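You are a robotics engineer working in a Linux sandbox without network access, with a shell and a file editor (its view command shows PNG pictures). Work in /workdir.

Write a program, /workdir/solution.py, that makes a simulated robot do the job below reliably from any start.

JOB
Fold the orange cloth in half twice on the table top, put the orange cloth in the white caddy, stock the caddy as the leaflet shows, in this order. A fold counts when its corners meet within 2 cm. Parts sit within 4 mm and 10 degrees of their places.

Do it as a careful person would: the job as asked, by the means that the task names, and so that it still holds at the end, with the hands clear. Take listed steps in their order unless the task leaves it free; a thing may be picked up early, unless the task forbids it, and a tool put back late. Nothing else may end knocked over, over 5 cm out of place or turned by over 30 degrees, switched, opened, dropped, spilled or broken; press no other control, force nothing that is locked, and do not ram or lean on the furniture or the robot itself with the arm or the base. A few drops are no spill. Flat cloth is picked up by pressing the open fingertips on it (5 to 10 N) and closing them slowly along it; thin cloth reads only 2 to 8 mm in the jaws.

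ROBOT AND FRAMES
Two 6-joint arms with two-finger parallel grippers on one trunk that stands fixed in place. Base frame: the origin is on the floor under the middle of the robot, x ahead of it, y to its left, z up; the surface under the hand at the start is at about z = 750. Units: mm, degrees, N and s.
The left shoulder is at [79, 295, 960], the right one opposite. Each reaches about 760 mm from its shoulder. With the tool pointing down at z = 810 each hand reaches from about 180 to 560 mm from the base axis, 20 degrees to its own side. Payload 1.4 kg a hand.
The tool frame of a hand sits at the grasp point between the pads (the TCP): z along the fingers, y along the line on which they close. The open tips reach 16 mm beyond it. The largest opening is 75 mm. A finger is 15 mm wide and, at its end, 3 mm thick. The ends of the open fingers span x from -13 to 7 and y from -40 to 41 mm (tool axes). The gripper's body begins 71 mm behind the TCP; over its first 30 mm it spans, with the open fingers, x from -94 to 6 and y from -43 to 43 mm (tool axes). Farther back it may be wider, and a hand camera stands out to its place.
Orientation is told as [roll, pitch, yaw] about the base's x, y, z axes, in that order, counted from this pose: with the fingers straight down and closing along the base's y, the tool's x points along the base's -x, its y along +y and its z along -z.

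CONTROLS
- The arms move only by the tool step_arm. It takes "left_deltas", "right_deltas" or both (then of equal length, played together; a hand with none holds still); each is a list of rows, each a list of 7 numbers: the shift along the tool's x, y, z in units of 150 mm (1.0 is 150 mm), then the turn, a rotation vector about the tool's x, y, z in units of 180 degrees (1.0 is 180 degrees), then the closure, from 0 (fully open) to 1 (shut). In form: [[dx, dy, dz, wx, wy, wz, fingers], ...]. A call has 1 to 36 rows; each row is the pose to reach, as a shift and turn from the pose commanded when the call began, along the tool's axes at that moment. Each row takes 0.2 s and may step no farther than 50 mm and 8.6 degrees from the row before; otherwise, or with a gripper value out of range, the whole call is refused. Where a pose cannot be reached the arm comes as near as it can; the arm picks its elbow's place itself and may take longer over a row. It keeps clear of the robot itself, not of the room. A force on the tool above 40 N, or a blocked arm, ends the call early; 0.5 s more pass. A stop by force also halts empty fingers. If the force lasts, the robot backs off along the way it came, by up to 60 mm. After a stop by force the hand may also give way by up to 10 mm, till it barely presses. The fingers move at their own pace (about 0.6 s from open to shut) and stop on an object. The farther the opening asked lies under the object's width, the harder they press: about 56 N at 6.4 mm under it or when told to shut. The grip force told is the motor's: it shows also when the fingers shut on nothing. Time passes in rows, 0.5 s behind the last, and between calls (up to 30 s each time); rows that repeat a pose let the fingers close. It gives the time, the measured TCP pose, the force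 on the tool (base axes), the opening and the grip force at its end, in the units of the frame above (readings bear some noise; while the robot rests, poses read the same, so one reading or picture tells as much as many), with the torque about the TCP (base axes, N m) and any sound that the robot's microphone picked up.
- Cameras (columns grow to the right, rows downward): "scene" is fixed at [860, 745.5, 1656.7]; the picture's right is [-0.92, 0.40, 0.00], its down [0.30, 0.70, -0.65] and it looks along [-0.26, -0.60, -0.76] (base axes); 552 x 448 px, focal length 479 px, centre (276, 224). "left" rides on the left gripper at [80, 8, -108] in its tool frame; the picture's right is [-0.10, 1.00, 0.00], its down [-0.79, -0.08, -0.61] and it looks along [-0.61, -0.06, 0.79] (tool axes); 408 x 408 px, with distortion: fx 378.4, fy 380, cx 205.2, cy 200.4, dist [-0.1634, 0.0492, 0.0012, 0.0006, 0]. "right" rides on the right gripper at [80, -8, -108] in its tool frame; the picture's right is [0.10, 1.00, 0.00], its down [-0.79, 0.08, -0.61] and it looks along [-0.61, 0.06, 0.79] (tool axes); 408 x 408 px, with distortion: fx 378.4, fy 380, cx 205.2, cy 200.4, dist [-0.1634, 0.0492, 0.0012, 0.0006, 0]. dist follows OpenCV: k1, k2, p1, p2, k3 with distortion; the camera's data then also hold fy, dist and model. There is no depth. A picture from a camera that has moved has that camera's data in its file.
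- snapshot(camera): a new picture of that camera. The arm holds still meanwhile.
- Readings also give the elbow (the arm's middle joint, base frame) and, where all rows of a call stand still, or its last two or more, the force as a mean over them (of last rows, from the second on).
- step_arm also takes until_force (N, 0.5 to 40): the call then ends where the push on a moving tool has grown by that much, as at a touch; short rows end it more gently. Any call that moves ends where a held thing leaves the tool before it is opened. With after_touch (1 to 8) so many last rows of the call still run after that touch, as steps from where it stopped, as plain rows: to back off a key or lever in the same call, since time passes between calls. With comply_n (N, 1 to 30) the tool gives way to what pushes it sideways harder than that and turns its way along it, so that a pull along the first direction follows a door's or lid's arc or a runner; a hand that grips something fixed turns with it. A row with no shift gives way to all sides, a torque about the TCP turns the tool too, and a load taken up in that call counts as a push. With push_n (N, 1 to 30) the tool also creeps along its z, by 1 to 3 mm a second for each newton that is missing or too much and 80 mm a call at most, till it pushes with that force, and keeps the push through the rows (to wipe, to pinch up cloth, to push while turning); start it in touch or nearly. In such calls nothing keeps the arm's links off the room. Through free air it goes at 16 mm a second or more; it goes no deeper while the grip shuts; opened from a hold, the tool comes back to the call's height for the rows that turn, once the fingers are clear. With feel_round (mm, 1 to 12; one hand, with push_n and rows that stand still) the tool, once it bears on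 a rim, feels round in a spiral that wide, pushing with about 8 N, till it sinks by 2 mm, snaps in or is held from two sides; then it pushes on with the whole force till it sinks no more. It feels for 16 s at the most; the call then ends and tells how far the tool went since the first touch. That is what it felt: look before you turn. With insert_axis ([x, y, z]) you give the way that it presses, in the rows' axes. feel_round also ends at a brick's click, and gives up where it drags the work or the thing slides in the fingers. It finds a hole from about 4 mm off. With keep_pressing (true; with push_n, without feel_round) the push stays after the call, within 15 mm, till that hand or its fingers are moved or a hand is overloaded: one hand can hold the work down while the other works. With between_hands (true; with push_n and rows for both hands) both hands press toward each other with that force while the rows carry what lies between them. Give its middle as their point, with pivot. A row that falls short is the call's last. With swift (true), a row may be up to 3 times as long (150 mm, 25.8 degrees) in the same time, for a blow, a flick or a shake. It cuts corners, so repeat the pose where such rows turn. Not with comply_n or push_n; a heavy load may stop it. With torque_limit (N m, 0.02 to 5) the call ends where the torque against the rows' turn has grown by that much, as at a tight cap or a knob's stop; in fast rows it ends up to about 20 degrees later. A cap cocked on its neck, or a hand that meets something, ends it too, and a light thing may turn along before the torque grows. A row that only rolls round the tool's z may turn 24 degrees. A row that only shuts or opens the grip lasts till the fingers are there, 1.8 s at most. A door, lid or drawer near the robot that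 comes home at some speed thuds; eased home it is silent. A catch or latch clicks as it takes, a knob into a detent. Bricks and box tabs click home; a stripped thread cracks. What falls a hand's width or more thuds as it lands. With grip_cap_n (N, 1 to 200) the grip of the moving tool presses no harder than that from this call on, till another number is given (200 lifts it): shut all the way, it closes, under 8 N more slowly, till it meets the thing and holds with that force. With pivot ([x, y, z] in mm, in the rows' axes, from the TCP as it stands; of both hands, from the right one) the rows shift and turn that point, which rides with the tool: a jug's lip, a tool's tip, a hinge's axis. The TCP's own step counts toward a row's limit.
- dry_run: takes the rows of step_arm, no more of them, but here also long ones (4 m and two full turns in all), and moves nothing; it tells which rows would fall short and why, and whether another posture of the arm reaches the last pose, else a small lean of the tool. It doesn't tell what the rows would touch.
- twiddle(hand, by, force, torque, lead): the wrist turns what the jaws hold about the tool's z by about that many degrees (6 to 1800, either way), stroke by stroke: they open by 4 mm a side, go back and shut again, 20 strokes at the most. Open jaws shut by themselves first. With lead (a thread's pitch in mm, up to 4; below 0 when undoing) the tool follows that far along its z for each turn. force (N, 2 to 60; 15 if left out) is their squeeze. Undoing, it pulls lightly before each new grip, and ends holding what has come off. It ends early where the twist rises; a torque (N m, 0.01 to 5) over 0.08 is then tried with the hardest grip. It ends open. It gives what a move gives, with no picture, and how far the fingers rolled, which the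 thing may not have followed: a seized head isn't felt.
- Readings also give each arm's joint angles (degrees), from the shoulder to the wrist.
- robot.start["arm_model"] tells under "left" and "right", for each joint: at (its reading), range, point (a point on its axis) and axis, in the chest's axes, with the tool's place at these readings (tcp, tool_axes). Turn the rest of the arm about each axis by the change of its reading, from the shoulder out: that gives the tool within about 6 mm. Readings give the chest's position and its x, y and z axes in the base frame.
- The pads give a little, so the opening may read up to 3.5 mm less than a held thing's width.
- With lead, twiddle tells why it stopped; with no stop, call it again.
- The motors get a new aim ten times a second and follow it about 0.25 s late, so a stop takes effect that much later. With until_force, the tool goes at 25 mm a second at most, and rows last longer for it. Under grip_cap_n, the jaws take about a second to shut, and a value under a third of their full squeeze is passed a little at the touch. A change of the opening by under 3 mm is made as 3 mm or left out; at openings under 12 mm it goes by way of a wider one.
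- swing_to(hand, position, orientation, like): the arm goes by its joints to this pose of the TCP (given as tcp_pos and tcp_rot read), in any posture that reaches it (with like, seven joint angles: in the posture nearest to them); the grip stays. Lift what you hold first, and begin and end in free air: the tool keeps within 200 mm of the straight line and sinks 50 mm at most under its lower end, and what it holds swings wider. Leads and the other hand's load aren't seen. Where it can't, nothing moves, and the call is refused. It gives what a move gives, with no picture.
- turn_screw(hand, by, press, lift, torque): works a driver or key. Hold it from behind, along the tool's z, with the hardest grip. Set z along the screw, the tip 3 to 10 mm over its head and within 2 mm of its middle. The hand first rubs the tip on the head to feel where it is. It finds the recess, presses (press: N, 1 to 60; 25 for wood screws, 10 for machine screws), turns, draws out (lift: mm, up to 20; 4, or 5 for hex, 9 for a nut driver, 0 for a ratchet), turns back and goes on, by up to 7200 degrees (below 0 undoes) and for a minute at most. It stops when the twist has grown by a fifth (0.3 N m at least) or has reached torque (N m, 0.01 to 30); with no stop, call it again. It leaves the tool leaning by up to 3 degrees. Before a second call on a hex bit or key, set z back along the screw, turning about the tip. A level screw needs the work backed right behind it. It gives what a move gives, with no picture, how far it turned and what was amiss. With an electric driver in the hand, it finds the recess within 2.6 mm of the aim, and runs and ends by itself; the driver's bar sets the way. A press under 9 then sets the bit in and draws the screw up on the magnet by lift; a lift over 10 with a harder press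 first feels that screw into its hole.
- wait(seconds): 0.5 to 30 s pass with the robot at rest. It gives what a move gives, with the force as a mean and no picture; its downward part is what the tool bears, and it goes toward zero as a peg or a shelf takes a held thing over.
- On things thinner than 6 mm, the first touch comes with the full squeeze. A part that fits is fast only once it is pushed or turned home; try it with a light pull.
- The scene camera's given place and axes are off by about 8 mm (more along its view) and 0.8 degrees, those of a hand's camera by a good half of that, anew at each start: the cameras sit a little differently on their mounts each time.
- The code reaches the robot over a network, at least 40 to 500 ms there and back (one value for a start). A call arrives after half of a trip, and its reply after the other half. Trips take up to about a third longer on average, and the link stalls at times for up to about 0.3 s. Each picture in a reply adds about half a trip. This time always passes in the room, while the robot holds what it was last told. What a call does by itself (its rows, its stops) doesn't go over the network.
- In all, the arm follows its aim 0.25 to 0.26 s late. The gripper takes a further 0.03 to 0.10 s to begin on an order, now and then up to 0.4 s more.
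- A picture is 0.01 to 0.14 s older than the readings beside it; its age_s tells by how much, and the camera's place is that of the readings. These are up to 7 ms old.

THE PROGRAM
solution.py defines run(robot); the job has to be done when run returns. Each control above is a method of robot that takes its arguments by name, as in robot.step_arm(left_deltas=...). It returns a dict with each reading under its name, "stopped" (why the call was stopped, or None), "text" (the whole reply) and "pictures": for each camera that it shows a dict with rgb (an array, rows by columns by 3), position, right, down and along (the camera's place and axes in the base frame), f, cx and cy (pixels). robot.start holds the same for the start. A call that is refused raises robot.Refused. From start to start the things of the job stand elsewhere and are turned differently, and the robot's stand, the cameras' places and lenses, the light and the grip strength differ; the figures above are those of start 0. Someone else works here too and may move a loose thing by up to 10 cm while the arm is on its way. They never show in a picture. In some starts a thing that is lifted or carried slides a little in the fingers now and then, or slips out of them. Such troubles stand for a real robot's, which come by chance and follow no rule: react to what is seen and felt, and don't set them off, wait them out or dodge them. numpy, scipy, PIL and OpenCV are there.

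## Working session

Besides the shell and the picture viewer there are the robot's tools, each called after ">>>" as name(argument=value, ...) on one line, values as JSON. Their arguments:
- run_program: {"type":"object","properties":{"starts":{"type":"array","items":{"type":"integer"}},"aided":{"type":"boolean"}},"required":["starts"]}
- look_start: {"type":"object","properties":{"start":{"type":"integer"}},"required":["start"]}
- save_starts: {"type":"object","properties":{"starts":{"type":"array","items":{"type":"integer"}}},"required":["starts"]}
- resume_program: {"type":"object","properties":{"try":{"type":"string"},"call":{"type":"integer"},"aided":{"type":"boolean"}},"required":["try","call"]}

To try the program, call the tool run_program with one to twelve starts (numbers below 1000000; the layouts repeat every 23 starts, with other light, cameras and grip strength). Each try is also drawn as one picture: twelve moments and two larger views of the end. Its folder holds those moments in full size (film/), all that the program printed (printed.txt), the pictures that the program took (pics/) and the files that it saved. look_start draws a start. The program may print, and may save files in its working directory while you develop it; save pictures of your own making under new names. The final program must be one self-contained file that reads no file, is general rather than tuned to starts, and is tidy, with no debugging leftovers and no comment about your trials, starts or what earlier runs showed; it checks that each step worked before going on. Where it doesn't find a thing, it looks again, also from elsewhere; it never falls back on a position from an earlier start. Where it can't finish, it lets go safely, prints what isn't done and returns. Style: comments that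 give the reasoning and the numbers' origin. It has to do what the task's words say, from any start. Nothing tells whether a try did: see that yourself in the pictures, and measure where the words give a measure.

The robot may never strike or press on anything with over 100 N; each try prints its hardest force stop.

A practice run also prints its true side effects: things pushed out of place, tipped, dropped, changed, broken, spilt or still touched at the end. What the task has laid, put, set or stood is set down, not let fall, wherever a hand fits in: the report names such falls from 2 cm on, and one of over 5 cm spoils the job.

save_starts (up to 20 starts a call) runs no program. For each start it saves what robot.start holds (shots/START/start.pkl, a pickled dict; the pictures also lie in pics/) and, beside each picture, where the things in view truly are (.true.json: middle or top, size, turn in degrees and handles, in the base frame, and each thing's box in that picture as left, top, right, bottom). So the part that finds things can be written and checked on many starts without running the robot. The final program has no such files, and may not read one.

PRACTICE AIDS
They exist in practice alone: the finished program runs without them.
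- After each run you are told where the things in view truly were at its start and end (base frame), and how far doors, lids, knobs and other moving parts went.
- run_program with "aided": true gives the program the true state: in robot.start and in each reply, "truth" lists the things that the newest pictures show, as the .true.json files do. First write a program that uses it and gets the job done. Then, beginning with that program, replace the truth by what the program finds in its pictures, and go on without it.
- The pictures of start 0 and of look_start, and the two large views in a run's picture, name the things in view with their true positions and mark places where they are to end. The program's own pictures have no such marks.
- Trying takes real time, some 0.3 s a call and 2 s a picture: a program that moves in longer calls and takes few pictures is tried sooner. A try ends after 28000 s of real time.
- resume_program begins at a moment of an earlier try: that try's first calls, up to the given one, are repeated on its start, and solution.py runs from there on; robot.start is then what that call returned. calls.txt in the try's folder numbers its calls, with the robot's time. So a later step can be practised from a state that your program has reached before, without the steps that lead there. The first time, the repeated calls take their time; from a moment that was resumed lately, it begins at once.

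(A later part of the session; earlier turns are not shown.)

```bash
cd /workdir; cat src/10_geometry.py src/20_arm.py
```

```text
import cv2
import numpy as np
from scipy.optimize import least_squares
from scipy.spatial.transform import Rotation

# ------------------------------------------------------------------ geometry

TABLE_Z = 750.0
X, Y, Z = np.eye(3)
FINGERS_DOWN = np.diag([-1.0, 1.0, -1.0])    # the tool's axes at roll = pitch = yaw = 0


def vec(*values):
    return np.array(values, float)


def norm(v):
    return np.linalg.norm(v, axis=-1)


def unit(v):
    return v / (norm(v)[..., None] + 1e-12)


def at_height(p, z):
    return vec(p[0], p[1], z)


def heading(v):
    return np.degrees(np.arctan2(v[1], v[0]))


def toward(deg):
    return vec(np.cos(np.radians(deg)), np.sin(np.radians(deg)), 0)


def wrap(deg, period=360.0):
    return (deg + period / 2) % period - period / 2


def turn(rotvec):
    """Matrix of a rotation vector given in degrees."""
    return cv2.Rodrigues(np.radians(np.asarray(rotvec, float)))[0]


def turn_of(matrix):
    return Rotation.from_matrix(matrix).as_rotvec(degrees=True)


def tool(azimuth, tilt=0.0, roll=0.0):
    """Tool axes with the fingers leaning by `tilt` toward `azimuth`, rolled about their length."""
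    return turn(azimuth * Z) @ turn(-tilt * Y) @ turn(roll * Z) @ FINGERS_DOWN


def from_rpy(rpy):
    return Rotation.from_euler("xyz", rpy, degrees=True).as_matrix() @ FINGERS_DOWN


def to_rpy(axes):
    return Rotation.from_matrix(axes @ FINGERS_DOWN).as_euler("xyz", degrees=True)


def blend(a, b, share):
    """The pose at `share` of the straight way from pose a to pose b; a pose is (place, axes)."""
    return a[0] + share * (b[0] - a[0]), a[1] @ turn(share * turn_of(a[1].T @ b[1]))


def apart(a, b):
    """Distance in mm and angle in degrees between two poses."""
    return norm(a[0] - b[0]), norm(turn_of(a[1].T @ b[1]))


# The arm in closed form, with the lengths and ranges of robot.start["arm_model"]: a turret, three
# pitch joints in one upright plane, then a swing and a roll of the wrist.
TURRET = {"left": vec(60, 300, 960), "right": vec(60, -300, 960)}
SHOULDER_OUT, UPPER_ARM, FOREARM, WRIST_LINK, FOREARM_BEND = 20.0, 264.0, 252.2, 74.0, 13.76
WRIST_IN_TOOL = vec(-44, 0, -166.3)
# The elbow's lower bound keeps 10 degrees from the stretched arm, where it cannot be steered.
JOINT_LOW = vec(-140, -88, FOREARM_BEND + 10, -88, 2, -118)
JOINT_HIGH = vec(140, 118, 175, 88, 178, 118)


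def forward(side, q):
    plane = turn(q[0] * Z)
    a = np.radians([q[1], q[1] + q[2] - FOREARM_BEND, q[1] + q[2] + q[3]])
    links = vec(UPPER_ARM, FOREARM, WRIST_LINK)
    wrist = TURRET[side] + plane @ vec(SHOULDER_OUT + links @ np.sin(a), 0, links @ np.cos(a))
    axes = plane @ turn(q[1:4].sum() * Y) @ turn((q[4] - 90) * X) @ turn(q[5] * Z)
    return wrist - axes @ WRIST_IN_TOOL, axes


def inverse(side, pose):
    """Joint angles for a pose, elbow up. Beyond reach, the elbow's angle runs on below its bound."""
    wrist = pose[0] + pose[1] @ WRIST_IN_TOOL - TURRET[side]
    azimuth = heading(wrist)
    m = turn(-azimuth * Z) @ pose[1]
    pitch = np.arctan2(m[0, 2], m[2, 2]) % (2 * np.pi)
    out = norm(wrist[:2]) - SHOULDER_OUT - WRIST_LINK * np.sin(pitch)
    up = wrist[2] - WRIST_LINK * np.cos(pitch)
    c = (out ** 2 + up ** 2 - UPPER_ARM ** 2 - FOREARM ** 2) / (2 * UPPER_ARM * FOREARM)
    bend = np.arccos(max(c, -1.0)) if c < 1 else 1 - c
    shoulder = np.arctan2(out, up) - np.arctan2(FOREARM * np.sin(bend), UPPER_ARM + FOREARM * np.cos(bend))
    shoulder, elbow = np.degrees(shoulder), np.degrees(bend) + FOREARM_BEND
    return vec(azimuth, shoulder, elbow, np.degrees(pitch) - shoulder - elbow,
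               90 - np.degrees(np.arcsin(np.clip(m[1, 2], -1, 1))), np.degrees(np.arctan2(m[1, 0], m[1, 1])))


def joint_room(q):
    """Degrees left to the nearest joint limit."""
    return min((q - JOINT_LOW).min(), (JOINT_HIGH - q).min())


# ------------------------------------------------------------------ moving the arms

class Trouble(Exception):
    """A step that cannot be carried out as planned."""


FULL_GAP = 75.0
ROW_MM, ROW_DEG, MAX_ROWS = 48.0, 8.3, 36    # just inside the limits of step_arm
# Friction lets each joint trail its command by about this many degrees. These are first guesses:
# every free move refines them.
JOINT_PLAY = vec(0.42, 1.1, 0.95, 0.9, 0.85, 0.85)
JOINT_GIVE = vec(0.5, 0.5, 0.42, 2.2, 3.5, 3.5)    # degrees per N m, from pressing on the table
# The gears' slack: a link stays this far behind its motor (measured with the hand cameras).
BACKLASH = vec(0.2, 0.07, 0.05, 0.05, 0.1, 0.1)
# Why the tool is not where it is read, each with its usual size: zero errors of the six joints
# (degrees), shift (mm) and turn of the tool, shift and turn of the arm's foot.
FLAW_SIZES = np.r_[0.6, [1.2] * 5, [2.5] * 3, 0.5, 0.5, 1.2, [2.0] * 3, [0.3] * 3]
FLAW_GROUPS = [6, 9, 12, 15]


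def flawed(side, q, flaws):
    joint, tool_shift, tool_turn, base_shift, base_turn = np.split(flaws, FLAW_GROUPS)
    place, axes = forward(side, q + joint)
    foot = turn(base_turn)
    return TURRET[side] + base_shift + foot @ (place + axes @ tool_shift - TURRET[side]), foot @ axes @ turn(tool_turn)


def sample(poses, speed):
    """One pose per 0.2 s row along straight pieces through `poses`, easing in and out."""
    spans = [max(mm / (0.2 * speed), deg / min(7.0, 0.06 * speed), 1e-3)
             for mm, deg in map(apart, poses[:-1], poses[1:])]
    marks = np.r_[0, np.cumsum(spans)]
    steps = np.r_[0.5, np.ones(int(np.ceil(marks[-1] - 1.3))), 0.55, 0.25] if marks[-1] > 1.3 else np.ones(2)
    where = np.interp(np.cumsum(steps) / steps.sum() * marks[-1], marks, np.arange(len(poses)))
    index = np.minimum(where.astype(int), len(poses) - 2)
    return [blend(poses[i], poses[i + 1], w - i) for i, w in zip(index, where)]


class Arm:
    """One arm. Poses given to it and taken from it are true ones, not the motors' readings."""

    def __init__(self, robot, side):
        self.robot, self.side = robot, side
        self.flaws = np.zeros(len(FLAW_SIZES))
        self.opening = FULL_GAP
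        # Per joint: the middle and the half width of its play, their covariance, and the side of
        # the play (-1 to 1) that the command is on.
        self.play = np.c_[np.zeros(6), JOINT_PLAY]
        self.play_cov = np.tile(np.diag([0.05, 0.03]), (6, 1, 1))
        self.lead = np.zeros(6)
        self.take(robot.start)
        self.command = self.reading

    def take(self, reply):
        def get(name):
            return reply[f"{self.side}_{name}"]
        self.reading = vec(*get("tcp_pos")), from_rpy(get("tcp_rot"))
        self.q = inverse(self.side, self.reading)
        self.force, self.gap = vec(*get("wrist_force")), get("finger_gap")
        self.reply = reply

    @property
    def pose(self):
        return flawed(self.side, self.q - BACKLASH * self.lead, self.flaws)

    def joints(self, pose):
        """The motor angles that truly give this pose."""
        joint, tool_shift, tool_turn, base_shift, base_turn = np.split(self.flaws, FLAW_GROUPS)
        back = turn(-base_turn)
        axes = back @ pose[1] @ turn(-tool_turn)
        place = TURRET[self.side] + back @ (pose[0] - TURRET[self.side] - base_shift) - axes @ tool_shift
        return inverse(self.side, (place, axes)) - joint

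    def room(self, *poses):
        return min(joint_room(self.joints(pose)) for pose in poses)

    def bearing(self, point):
        return heading(point - TURRET[self.side])

    def commands(self, path):
        """The poses to command so that the joints, trailing by their play, follow the path."""
        middle, half = self.play.T
        self.lead = np.clip((inverse(self.side, self.command) - self.q - middle) / half, -1, 1)
        before, out = self.q - BACKLASH * self.lead, []
        for pose in path:
            q = self.joints(pose)
            if joint_room(q) < -4:
                raise Trouble(f"the {self.side} arm cannot reach {pose[0].round()}")
            self.lead = np.clip(self.lead + (q - before) / 0.1, -1, 1)
            out.append(forward(self.side, q + middle + self.lead * (half + BACKLASH)))
            before = q
        return out

    def learn(self, q_before):
        """Kalman step: a joint that has just moved freely trails by one half of its play."""
        trail = inverse(self.side, self.command) - self.q
        travel = abs(self.q - q_before)
        self.play_cov += np.eye(2) * 0.003 * min(1 + travel.max() / 8, 4)
        for j in np.flatnonzero((travel > 0.2) & (abs(self.lead) > 0.99)):
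            h = vec(1, self.lead[j])
            # Stick and slip scatter it by 0.2 degrees; after a fast move the joint is still creeping.
            noise = 0.04 + (travel[j] / 25) ** 2
            gain = self.play_cov[j] @ h / (h @ self.play_cov[j] @ h + noise)
            self.play[j] += gain * (trail[j] - h @ self.play[j])
            self.play_cov[j] -= np.outer(gain, h @ self.play_cov[j])
        self.play[:, 1] = np.clip(self.play[:, 1], 0.4 * JOINT_PLAY, 2 * JOINT_PLAY)

    def row(self, command, opening):
        place, axes = self.command
        return np.r_[axes.T @ (command[0] - place) / 150, turn_of(axes.T @ command[1]) / 180,
                     1 - opening / FULL_GAP].tolist()

    def move(self, *poses, speed=200, opening=None, free=True, **options):
        """Goes through the poses at `speed` mm/s. Returns why it was stopped, or None."""
        if opening is not None:
            self.opening = opening
        return drive({self: sample([self.pose, *poses], speed)}, free, **options)

    def arc(self, start, goal):
        """Poses on the way on which every joint turns evenly; it stays within reach if its ends do."""
        a, b = self.joints(start), self.joints(goal)
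        n = int(abs(b - a).max() / 6) + 1
        return [flawed(self.side, a + (b - a) * k / n, self.flaws) for k in range(1, n + 1)]

    def settle(self, pose, within=1.0, tries=2):
        for _ in range(tries):
            mm, deg = apart(self.pose, pose)
            if mm < within and deg < 0.6 * within:
                break
            self.move(pose, speed=60)

    def leaning(self, pose, point, force):
        """The pose to aim at so that the hand, held at `pose`, pushes with `force` at `point` (tool axes).
        Aiming straight into the table instead would make the soft wrist skid."""
        q = self.joints(pose)

        def place(q):
            return compose(flawed(self.side, q, self.flaws), (point, pose[1]))[0]

        torques = force @ jacobian(place, q)[1] * np.degrees(1e-3)
        return flawed(self.side, q + JOINT_GIVE * torques, self.flaws)

    def rest(self):
        """Lets the wrist finish creeping, so that a picture and the readings belong together."""
        self.take(self.robot.wait(seconds=0.5))

    def fingers(self, *openings, **options):
        """One row per opening, with the arm's command left as it is."""
        self.opening = openings[-1]
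        reply = self.robot.step_arm(**{self.side + "_deltas": [self.row(self.command, o) for o in openings]},
                                    **options)
        self.take(reply)
        if reply["stopped"]:
            self.command = self.reading
        return reply["stopped"]

    def swing(self, pose):
        """A move by the joints. Its aim is absolute, so it also makes the command known exactly."""
        q_before, q = self.q, self.joints(pose)
        self.lead = np.sign(q - q_before)
        command = forward(self.side, q + self.play[:, 0] + self.lead * self.play[:, 1])
        self.take(self.robot.swing_to(hand=self.side, position=command[0].tolist(),
                                      orientation=to_rpy(command[1]).tolist()))
        self.command = command
        self.learn(q_before)


def drive(paths, free=True, **options):
    """Plays equally long paths, given by arm. Returns why they were stopped, or None."""
    arms = list(paths)
    q_before = [arm.q for arm in arms]
    rows = [tuple(arm.command for arm in arms)]
    for goal in zip(*[arm.commands(paths[arm]) for arm in arms]):
        last = rows[-1]
        n = int(max(max(mm / ROW_MM, deg / ROW_DEG) for mm, deg in map(apart, last, goal))) + 1
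        rows += [tuple(blend(a, b, k / n) for a, b in zip(last, goal)) for k in range(1, n + 1)]
    for first in range(1, len(rows), MAX_ROWS):
        part = rows[first:first + MAX_ROWS]
        deltas = {arm.side + "_deltas": [arm.row(r[i], arm.opening) for r in part] for i, arm in enumerate(arms)}
        reply = arms[0].robot.step_arm(**deltas, **options)
        stopped = reply["stopped"] or ("out of reach" if "out of reach" in reply["text"] else None)
        for i, arm in enumerate(arms):
            arm.take(reply)
            arm.command = part[-1][i]
            if stopped and "measured one" in stopped:
                arm.command = arm.reading
            elif stopped:
                # The command then rests on the rows' way, level with the tool.
                way = [r[i] for r in rows[first - 1:first + MAX_ROWS]]
                way = [blend(a, b, s) for a, b in zip(way[:-1], way[1:]) for s in np.linspace(0, 1, 12)]
                arm.command = min(way, key=lambda pose: np.dot(apart(pose, arm.reading), (1, 0.3)))
                arm.play_cov[:, 0, 0] += 0.3
        if stopped:
            return stopped
    if free:
        for arm, q in zip(arms, q_before):
            arm.learn(q)
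    return None
```

```bash
cd /workdir; cat src/30_view.py src/40_caddy.py src/50_survey.py
```

```text
# ------------------------------------------------------------------ pictures

def pick(image, spots):
    """The image's values at fractional pixel places (..., 2); zero outside it."""
    flat = spots.reshape(-1, 2).astype(np.float32)
    grid = np.vstack([flat, np.zeros((-len(flat) % 1000, 2), np.float32)]).reshape(-1, 1000, 2)
    values = cv2.remap(image, grid, None, cv2.INTER_LINEAR, borderMode=cv2.BORDER_CONSTANT)
    return values.reshape(-1, *image.shape[2:])[:len(flat)].reshape(*spots.shape[:-1], *image.shape[2:])


def slopes(image, blur):
    smooth = cv2.GaussianBlur(image, (0, 0), blur)
    return cv2.Sobel(smooth, -1, 1, 0) / 8, cv2.Sobel(smooth, -1, 0, 1) / 8


def nudged(pose, change):
    """A pose shifted by change[:3] and turned by change[3:], both in the axes it is told in."""
    return pose[0] + change[:3], turn(change[3:]) @ pose[1]


def compose(a, b):
    return a[0] + a[1] @ b[0], a[1] @ b[1]


def relative(a, b):
    """Pose b as seen from pose a."""
    return a[1].T @ (b[0] - a[0]), a[1].T @ b[1]


def jacobian(function, x, step=1e-3):
    here = function(x)
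    return here, np.stack([(function(x + step * e) - here) / step for e in np.eye(len(x))], -1)


class View:
    """A picture, its lens and the pose of its camera (axes: right, down, along)."""

    def __init__(self, picture):
        self.rgb = np.asarray(picture["rgb"])
        # The root makes edges in dark and in bright parts count alike.
        self.tone = np.sqrt(self.rgb.astype(np.float32) + 4)
        self.size = vec(*self.rgb.shape[1::-1])
        self.focal = vec(picture["f"], picture.get("fy", picture["f"]))
        self.centre = vec(picture["cx"], picture["cy"])
        self.dist = vec(*picture.get("dist", np.zeros(5)))
        self.pose = vec(*picture["position"]), np.array([picture[k] for k in ("right", "down", "along")], float).T
        self.clear = np.ones(self.rgb.shape[:2], np.float32)    # 0 where the hand is in the way

    def project(self, points, pose=None):
        place, axes = pose or self.pose
        p = (points - place) @ axes
        x, y = np.moveaxis(p[..., :2] / np.maximum(p[..., 2:], 1e-3), -1, 0)
        x, y = np.clip(x, -1.2, 1.2), np.clip(y, -1.2, 1.2)      # the lens model holds only near the picture
        k1, k2, p1, p2 = self.dist[:4]
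        r2 = x * x + y * y
        gain = 1 + k1 * r2 + k2 * r2 * r2
        return np.stack([x * gain + 2 * p1 * x * y + p2 * (r2 + 2 * x * x),
                         y * gain + p1 * (r2 + 2 * y * y) + 2 * p2 * x * y], -1) * self.focal + self.centre

    def rays(self, spots):
        ideal = (np.asarray(spots, float).reshape(-1, 1, 2) - self.centre) / self.focal
        flat = cv2.undistortPoints(ideal, np.eye(3), self.dist)[:, 0]
        return unit(np.c_[flat, np.ones(len(flat))] @ self.pose[1].T)

    def on_level(self, spots, z):
        rays = self.rays(spots)
        return self.pose[0] + rays * ((z - self.pose[0][2]) / np.minimum(rays[:, 2], -0.02))[:, None]

    def shows(self, spots):
        return pick(self.clear, spots) > 0.99

    def across(self, points, tangents, pose=None):
        """Where edge points lie in the picture, and the unit steps across their edges there."""
        spots = self.project(points, pose)
        along = unit(self.project(points + 0.1 * tangents, pose) - spots)
        return spots, np.c_[along[:, 1], -along[:, 0]]

    def edges(self, image, spots, steps, reach, strength):
        """The strongest edge within `reach` pixels of each spot, and a weight from 0 to 1 for it.
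        `strength` rates the image's slope along the step; 1 stands for a clear edge."""
        offsets = np.arange(-reach - 0.5, reach + 0.51, 0.25)
        profile = pick(image, spots[:, None] + steps[:, None] * offsets[:, None])
        rating = strength(profile[:, 4:] - profile[:, :-4])
        best = rating.argmax(1)
        found = spots + steps * offsets[best + 2][:, None]
        inside = (best > 0) & (best < rating.shape[1] - 1) & self.shows(found - 2 * steps) & self.shows(found + 2 * steps)
        return found, np.clip(rating.max(1), 0, 1) * inside


def robust_fit(misses, x, scale, prior=None, rounds=4):
    """Gauss-Newton with Cauchy weights. Returns x, the last misses and the information matrix."""
    for _ in range(rounds):
        miss, slope = jacobian(misses, x)
        weight = 1 / (1 + (miss / scale) ** 2)
        information = slope.T @ (slope * weight[:, None]) + 1e-6 * np.eye(len(x))
        pull = slope.T @ (weight * miss)
        if prior is not None:
            middle, spread = prior
            information, pull = information + np.diag(spread ** -2.0), pull + (x - middle) * spread ** -2.0
        x = x - np.linalg.solve(information, pull)
    return x, misses(x), information


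# One finger's outline as the hand camera sees it, in tool axes; y counts outward from its pad.
FINGER_OUTLINE = vec((13, 17, -50), (9.5, 6, -14), (7, 2.7, 16), (7, 0, 16), (-4, 0, 16), (-18, 0, 0),
                     (-29.5, 0, -18), (-40.3, 0, -35))


def finger_outlines(gap):
    return [(FINGER_OUTLINE + gap / 2 * Y) * vec(1, side, 1) for side in (-1, 1)]


def stated_mount(robot, side):
    """The camera's pose in the tool frame as the robot states it."""
    tool_pose = vec(*robot.start[side + "_tcp_pos"]), from_rpy(robot.start[side + "_tcp_rot"])
    place, axes = relative(tool_pose, View(robot.start["pictures"][side]).pose)
    return place, Rotation.from_matrix(axes).as_matrix()


def true_mount(views, mount):
    """The camera's pose in the tool frame, from the outline of the open fingers in its pictures."""
    points, tangents = [], []
    for outline in finger_outlines(FULL_GAP):
        for a, b, n, first in zip(outline[:-1], outline[1:], (8, 10, 1, 4, 5, 5, 5), (0.4, 0, 0, 0, 0, 0, 0)):
            points.append(a + (first + (1 - first) * (np.arange(n) + 0.5) / n)[:, None] * (b - a))
            tangents.append(np.tile(unit(b - a), (n, 1)))
    points, tangents = np.vstack(points), np.vstack(tangents)
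    lens, (place, axes) = views[0], mount
    steps = lens.across(points, tangents, mount)[1]
    # The mount may be off by 12 mm sideways and twice that along the view: try a grid first.
    grid = np.stack(np.meshgrid(np.arange(-12, 13.0), np.arange(-12, 13.0), np.arange(-24, 25.0, 2)), -1).reshape(-1, 3)
    tried = lens.project(points - (grid @ axes.T)[:, None], mount)
    score = 0
    for view in views[:3]:
        du, dv = slopes(view.tone, 2.0)
        score += np.minimum(norm(pick(du, tried) * steps[:, :1] + pick(dv, tried) * steps[:, 1:]), 0.5).sum(1)
    x = np.r_[axes @ grid[score.argmax()], 0, 0, 0]
    images = [cv2.GaussianBlur(view.tone, (0, 0), 0.9) for view in views]
    for reach in (4, 2.5, 2):
        spots, steps = lens.across(points, tangents, nudged(mount, x))
        found, weight = map(np.array, zip(*[lens.edges(image, spots, steps, reach, lambda d: norm(d) / 0.6)
                                            for image in images]))
        x = robust_fit(lambda x: (((lens.project(points, nudged(mount, x)) - found) * steps).sum(-1) * weight).ravel(),
                       x, 0.7, (np.zeros(6), np.r_[[20] * 3, [0.3 / np.sqrt(len(views))] * 3]))[0]
    return nudged(mount, x)


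def hide_hand(view, mount, gap):
    """Marks the fingers and the gripper's body as not clear."""
    hidden = np.zeros(view.clear.shape, np.uint8)
    for outline, side in zip(finger_outlines(gap), (-1, 1)):
        ring = np.vstack([(13, side * (gap / 2 + 24), -66), outline, (-58, side * gap / 2, -62), (13, side * gap / 2, -66)])
        ring = np.vstack([np.linspace(a, b, 5) for a, b in zip(ring[:-1], ring[1:])])
        cv2.fillPoly(hidden, [view.project(ring, mount).round().astype(np.int32)], 1)
    hidden[int(view.project(vec(8, 0, -60), mount)[1]) - 10:] = 1
    view.clear = 1 - cv2.dilate(hidden, np.ones((7, 7))).astype(np.float32)


# ------------------------------------------------------------------ the caddy

# Measured in its pictures. Origin: on the table under the tray's middle; y points to the holes.
CADDY_HALF, TRAY_BACK, BLOCK_FRONT, BLOCK_BACK = 125.0, -97.0, 98.0, 154.0
TRAY_FLOOR, TRAY_RIM, BLOCK_TOP = 4.0, 22.0, 36.0
HOLE_X, HOLE_Y, CHAMFER = (-95.7, -46.7, 4.2, 60.1, 104.0), 126.2, 2.6
HOLE_RADII = (15.8, 18.4, 18.4, 6.2, 6.7)


def flat_pose(spot):
    """The pose of something that stands on the table at spot = (x, y, yaw)."""
    return at_height(spot, TABLE_Z), turn(spot[2] * Z)


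def caddy_edges(eye):
    """Points on the caddy's outline and in its holes as seen from `eye`, with their tangents. The
    white side is always on the same hand of the tangent."""
    points, outward = [], []

    def ridge(a, b, face1, face2, rounding, n):
        p = np.linspace(a, b, n) - rounding * (face1 + face2)
        d1, d2 = (eye - p) @ face1, (eye - p) @ face2
        normal = unit(abs(d2)[:, None] * face1 + abs(d1)[:, None] * face2)
        outline = (d1 * d2 < 0) & (np.minimum(abs(d1), abs(d2)) > 6)    # just one face is seen
        points.append((p + rounding * normal)[outline])
        outward.append(normal[outline])

    for z_tray, z_block, face, rounding in ((0, 0, -Z, 3.5), (TRAY_RIM, BLOCK_TOP, Z, 1.8)):
        for s in (-1, 1):
            x = s * CADDY_HALF
            ridge((x, TRAY_BACK + 14, z_tray), (x, BLOCK_FRONT - 30, z_tray), s * X, face, rounding, 14)
            ridge((x, BLOCK_FRONT + 6, z_block), (x, BLOCK_BACK - 4, z_block), s * X, face, 0, 5)
        ridge((14 - CADDY_HALF, TRAY_BACK, z_tray), (CADDY_HALF - 14, TRAY_BACK, z_tray), -Y, face, rounding, 20)
        ridge((4 - CADDY_HALF, BLOCK_BACK, z_block), (CADDY_HALF - 4, BLOCK_BACK, z_block), Y, face, 0, 20)
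    for s in (-1, 1):
        ridge((s * CADDY_HALF, BLOCK_BACK, 4), (s * CADDY_HALF, BLOCK_BACK, BLOCK_TOP - 4), s * X, Y, 0, 3)
    for x, radius in zip(HOLE_X, HOLE_RADII):
        middle = vec(x, HOLE_Y, BLOCK_TOP)
        out = np.array([toward(a) for a in np.arange(0, 360, 18 if radius > 10 else 36)])
        rims = [(radius, -CHAMFER), (radius + CHAMFER, 0)]
        for (r, z), (other_r, other_z) in (rims, rims[::-1]):    # each rim counts where it is seen inside the other
            p = middle + r * out + z * Z
            sight = eye - p
            seen = norm((p + sight * ((other_z - z) / sight[:, 2:]) - middle)[:, :2]) < other_r
            normal = unit(np.cross(np.cross(Z, out), sight))
            points.append(p[seen])
            outward.append((-np.sign((normal * out).sum(1))[:, None] * normal)[seen])
    points = np.vstack(points)
    return points, unit(np.cross(np.vstack(outward), points - eye))


def spot_caddy(view):
    """A rough (x, y, yaw) of the caddy from a white square with holes in the picture, and its score."""
    cell = 6.0
    xs, ys = np.arange(0, 1200, cell), np.arange(-900, 1000, cell)
    spots = view.project(np.stack([*np.meshgrid(xs, ys), np.full((len(ys), len(xs)), TABLE_Z + TRAY_RIM)], -1))
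    seen = view.shows(spots)
    white = pick(cv2.GaussianBlur(view.tone.min(2), (0, 0), 1.0), spots)
    dark, bright = np.percentile(view.tone.min(2)[view.clear > 0], (30, 97))
    plan = (np.clip(3 * (white - dark) / (bright - dark) - 1.3, -1, 1) * seen).astype(np.float32)
    half = 40
    grid = np.stack(np.meshgrid(*[np.arange(-half, half + 1) * cell] * 2), -1)
    best = (0.0, None)
    for yaw in np.arange(0, 360, 6.0):
        x, y = np.moveaxis(grid @ turn(yaw * Z)[:2, :2], -1, 0)
        beyond = np.maximum(abs(x) - CADDY_HALF, np.maximum(TRAY_BACK - y, y - BLOCK_BACK))
        hole = np.min([np.hypot(x - hx, y - HOLE_Y) - r for hx, r in zip(HOLE_X, HOLE_RADII)], 0) < 0
        parts = [(beyond < -3) & ~hole, (beyond > 9) & (beyond < 33), hole]
        mask = sum(weight * part / part.sum() for weight, part in zip((0.45, -0.45, -0.1), parts))
        _, score, _, (i, j) = cv2.minMaxLoc(cv2.filter2D(plan, -1, mask.astype(np.float32), borderType=cv2.BORDER_CONSTANT))
        if score > best[0]:
            best = score, vec(xs[i], ys[j], yaw)
    return best


def sight_caddy(view, eye, search):
    """The camera's pose in the caddy's frame from the caddy's edges, starting from the guess `eye`
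    that may be off by `search` pixels. Returns it with its information matrix, or None."""
    white = view.tone.min(2)
    if search > 6:
        du, dv = [slope * view.clear for slope in slopes(white, 2.5)]
        shifts = np.stack(np.meshgrid(*[np.arange(-search, search + 1, 3.0)] * 2), -1).reshape(-1, 2)
        points, tangents = caddy_edges(eye[0])
        best = (-np.inf, eye)
        for roll in np.linspace(-1, 1, 7) * search / 10:
            for nearer in np.linspace(-1, 1, 3) * search / 4:
                guess = compose(eye, (nearer * Z, turn(roll * Z)))
                spots, steps = view.across(points, tangents, guess)
                near = norm(spots - view.centre) < 300
                tried = spots[near] + shifts[:, None]
                score = np.clip(pick(du, tried) * steps[near, 0] + pick(dv, tried) * steps[near, 1], -0.1, 0.5).sum(1)
                if score.max() > best[0]:
                    u, v = np.degrees(shifts[score.argmax()] / view.focal)
                    best = score.max(), (guess[0], guess[1] @ turn(vec(v, -u, 0)))
        eye = best[1]
    image = cv2.GaussianBlur(white, (0, 0), 0.9)
    for reach in (8, 5, 3, 2):
        points, tangents = caddy_edges(eye[0])
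        spots, steps = view.across(points, tangents, eye)
        found, weight = view.edges(image, spots, steps, reach, lambda d: d / 0.6)
        x, miss, information = robust_fit(lambda x: ((view.project(points, nudged(eye, x)) - found) * steps).sum(1) * weight,
                                          np.zeros(6), reach / 5, (np.zeros(6), np.r_[[10] * 3, [3] * 3]))
        eye = nudged(eye, x)
    good = (weight > 0.4) & (abs(miss) < 0.7)
    if good.sum() < max(35, 0.45 * view.shows(spots).sum()):
        return None
    return eye, information / 0.5 ** 2    # an edge is found to half a pixel


# ------------------------------------------------------------------ knowing where the hands are

class Survey:
    """A Kalman filter over the flaws of both arms and the caddy's (x, y, yaw). The caddy stands level
    on the table and its shape is known, so each picture of it tells where that camera truly is."""

    def __init__(self, robot):
        self.robot = robot
        self.arms = {side: Arm(robot, side) for side in TURRET}
        self.mounts = {side: stated_mount(robot, side) for side in TURRET}
        n = len(FLAW_SIZES)
        self.slices = {"left": slice(0, n), "right": slice(n, 2 * n)}
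        self.x = np.zeros(2 * n + 3)
        self.cov = np.diag(np.r_[FLAW_SIZES, FLAW_SIZES, 1, 1, 1] ** 2)

    @property
    def caddy(self):
        return flat_pose(self.x[-3:])

    def guess_caddy(self, spot):
        self.x[-3:] = spot
        self.cov[-3:], self.cov[:, -3:] = 0, 0
        self.cov[-3:, -3:] = np.diag(vec(40, 40, 10) ** 2)

    def camera(self, view, x):
        return compose(flawed(view.side, view.q, x[self.slices[view.side]]), self.mounts[view.side])

    def update(self, view):
        """Brings a view's pose up to what is now known."""
        view.pose = self.camera(view, self.x)
        hide_hand(view, self.mounts[view.side], view.gap)
        return view

    def picture(self, arm):
        arm.rest()
        view = View(self.robot.snapshot(camera=arm.side)["pictures"][arm.side])
        view.side, view.q, view.gap = arm.side, arm.q - BACKLASH * arm.lead, arm.gap
        return self.update(view)

    def add(self, view, search):
        """Learns from the caddy in a view. Returns whether it was seen there."""
        def expected(x):
            return relative(flat_pose(x[-3:]), self.camera(view, x))

        sighting = sight_caddy(self.update(view), expected(self.x), search)
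        if sighting is None:
            return False
        eye, information = sighting

        def misses(x):
            place, axes = expected(x)
            return np.r_[place - eye[0], turn_of(axes @ eye[1].T)]

        # What the model of the flaws leaves unexplained: about 0.7 mm and 0.1 degrees.
        noise = np.linalg.inv(information) + np.diag(np.repeat([0.7, 0.1], 3) ** 2)
        x = self.x
        for _ in range(3):
            miss, slope = jacobian(misses, x)
            surprise = miss + slope @ (self.x - x)
            spread = np.linalg.inv(slope @ self.cov @ slope.T + noise)
            gain = self.cov @ slope.T @ spread
            x = self.x - gain @ surprise
        self.surprise = surprise @ spread @ surprise
        if self.surprise > 80:
            return False
        self.x, self.cov = x, self.cov - gain @ slope @ self.cov
        for side, arm in self.arms.items():
            arm.flaws = x[self.slices[side]]
        self.update(view)
        return True
```

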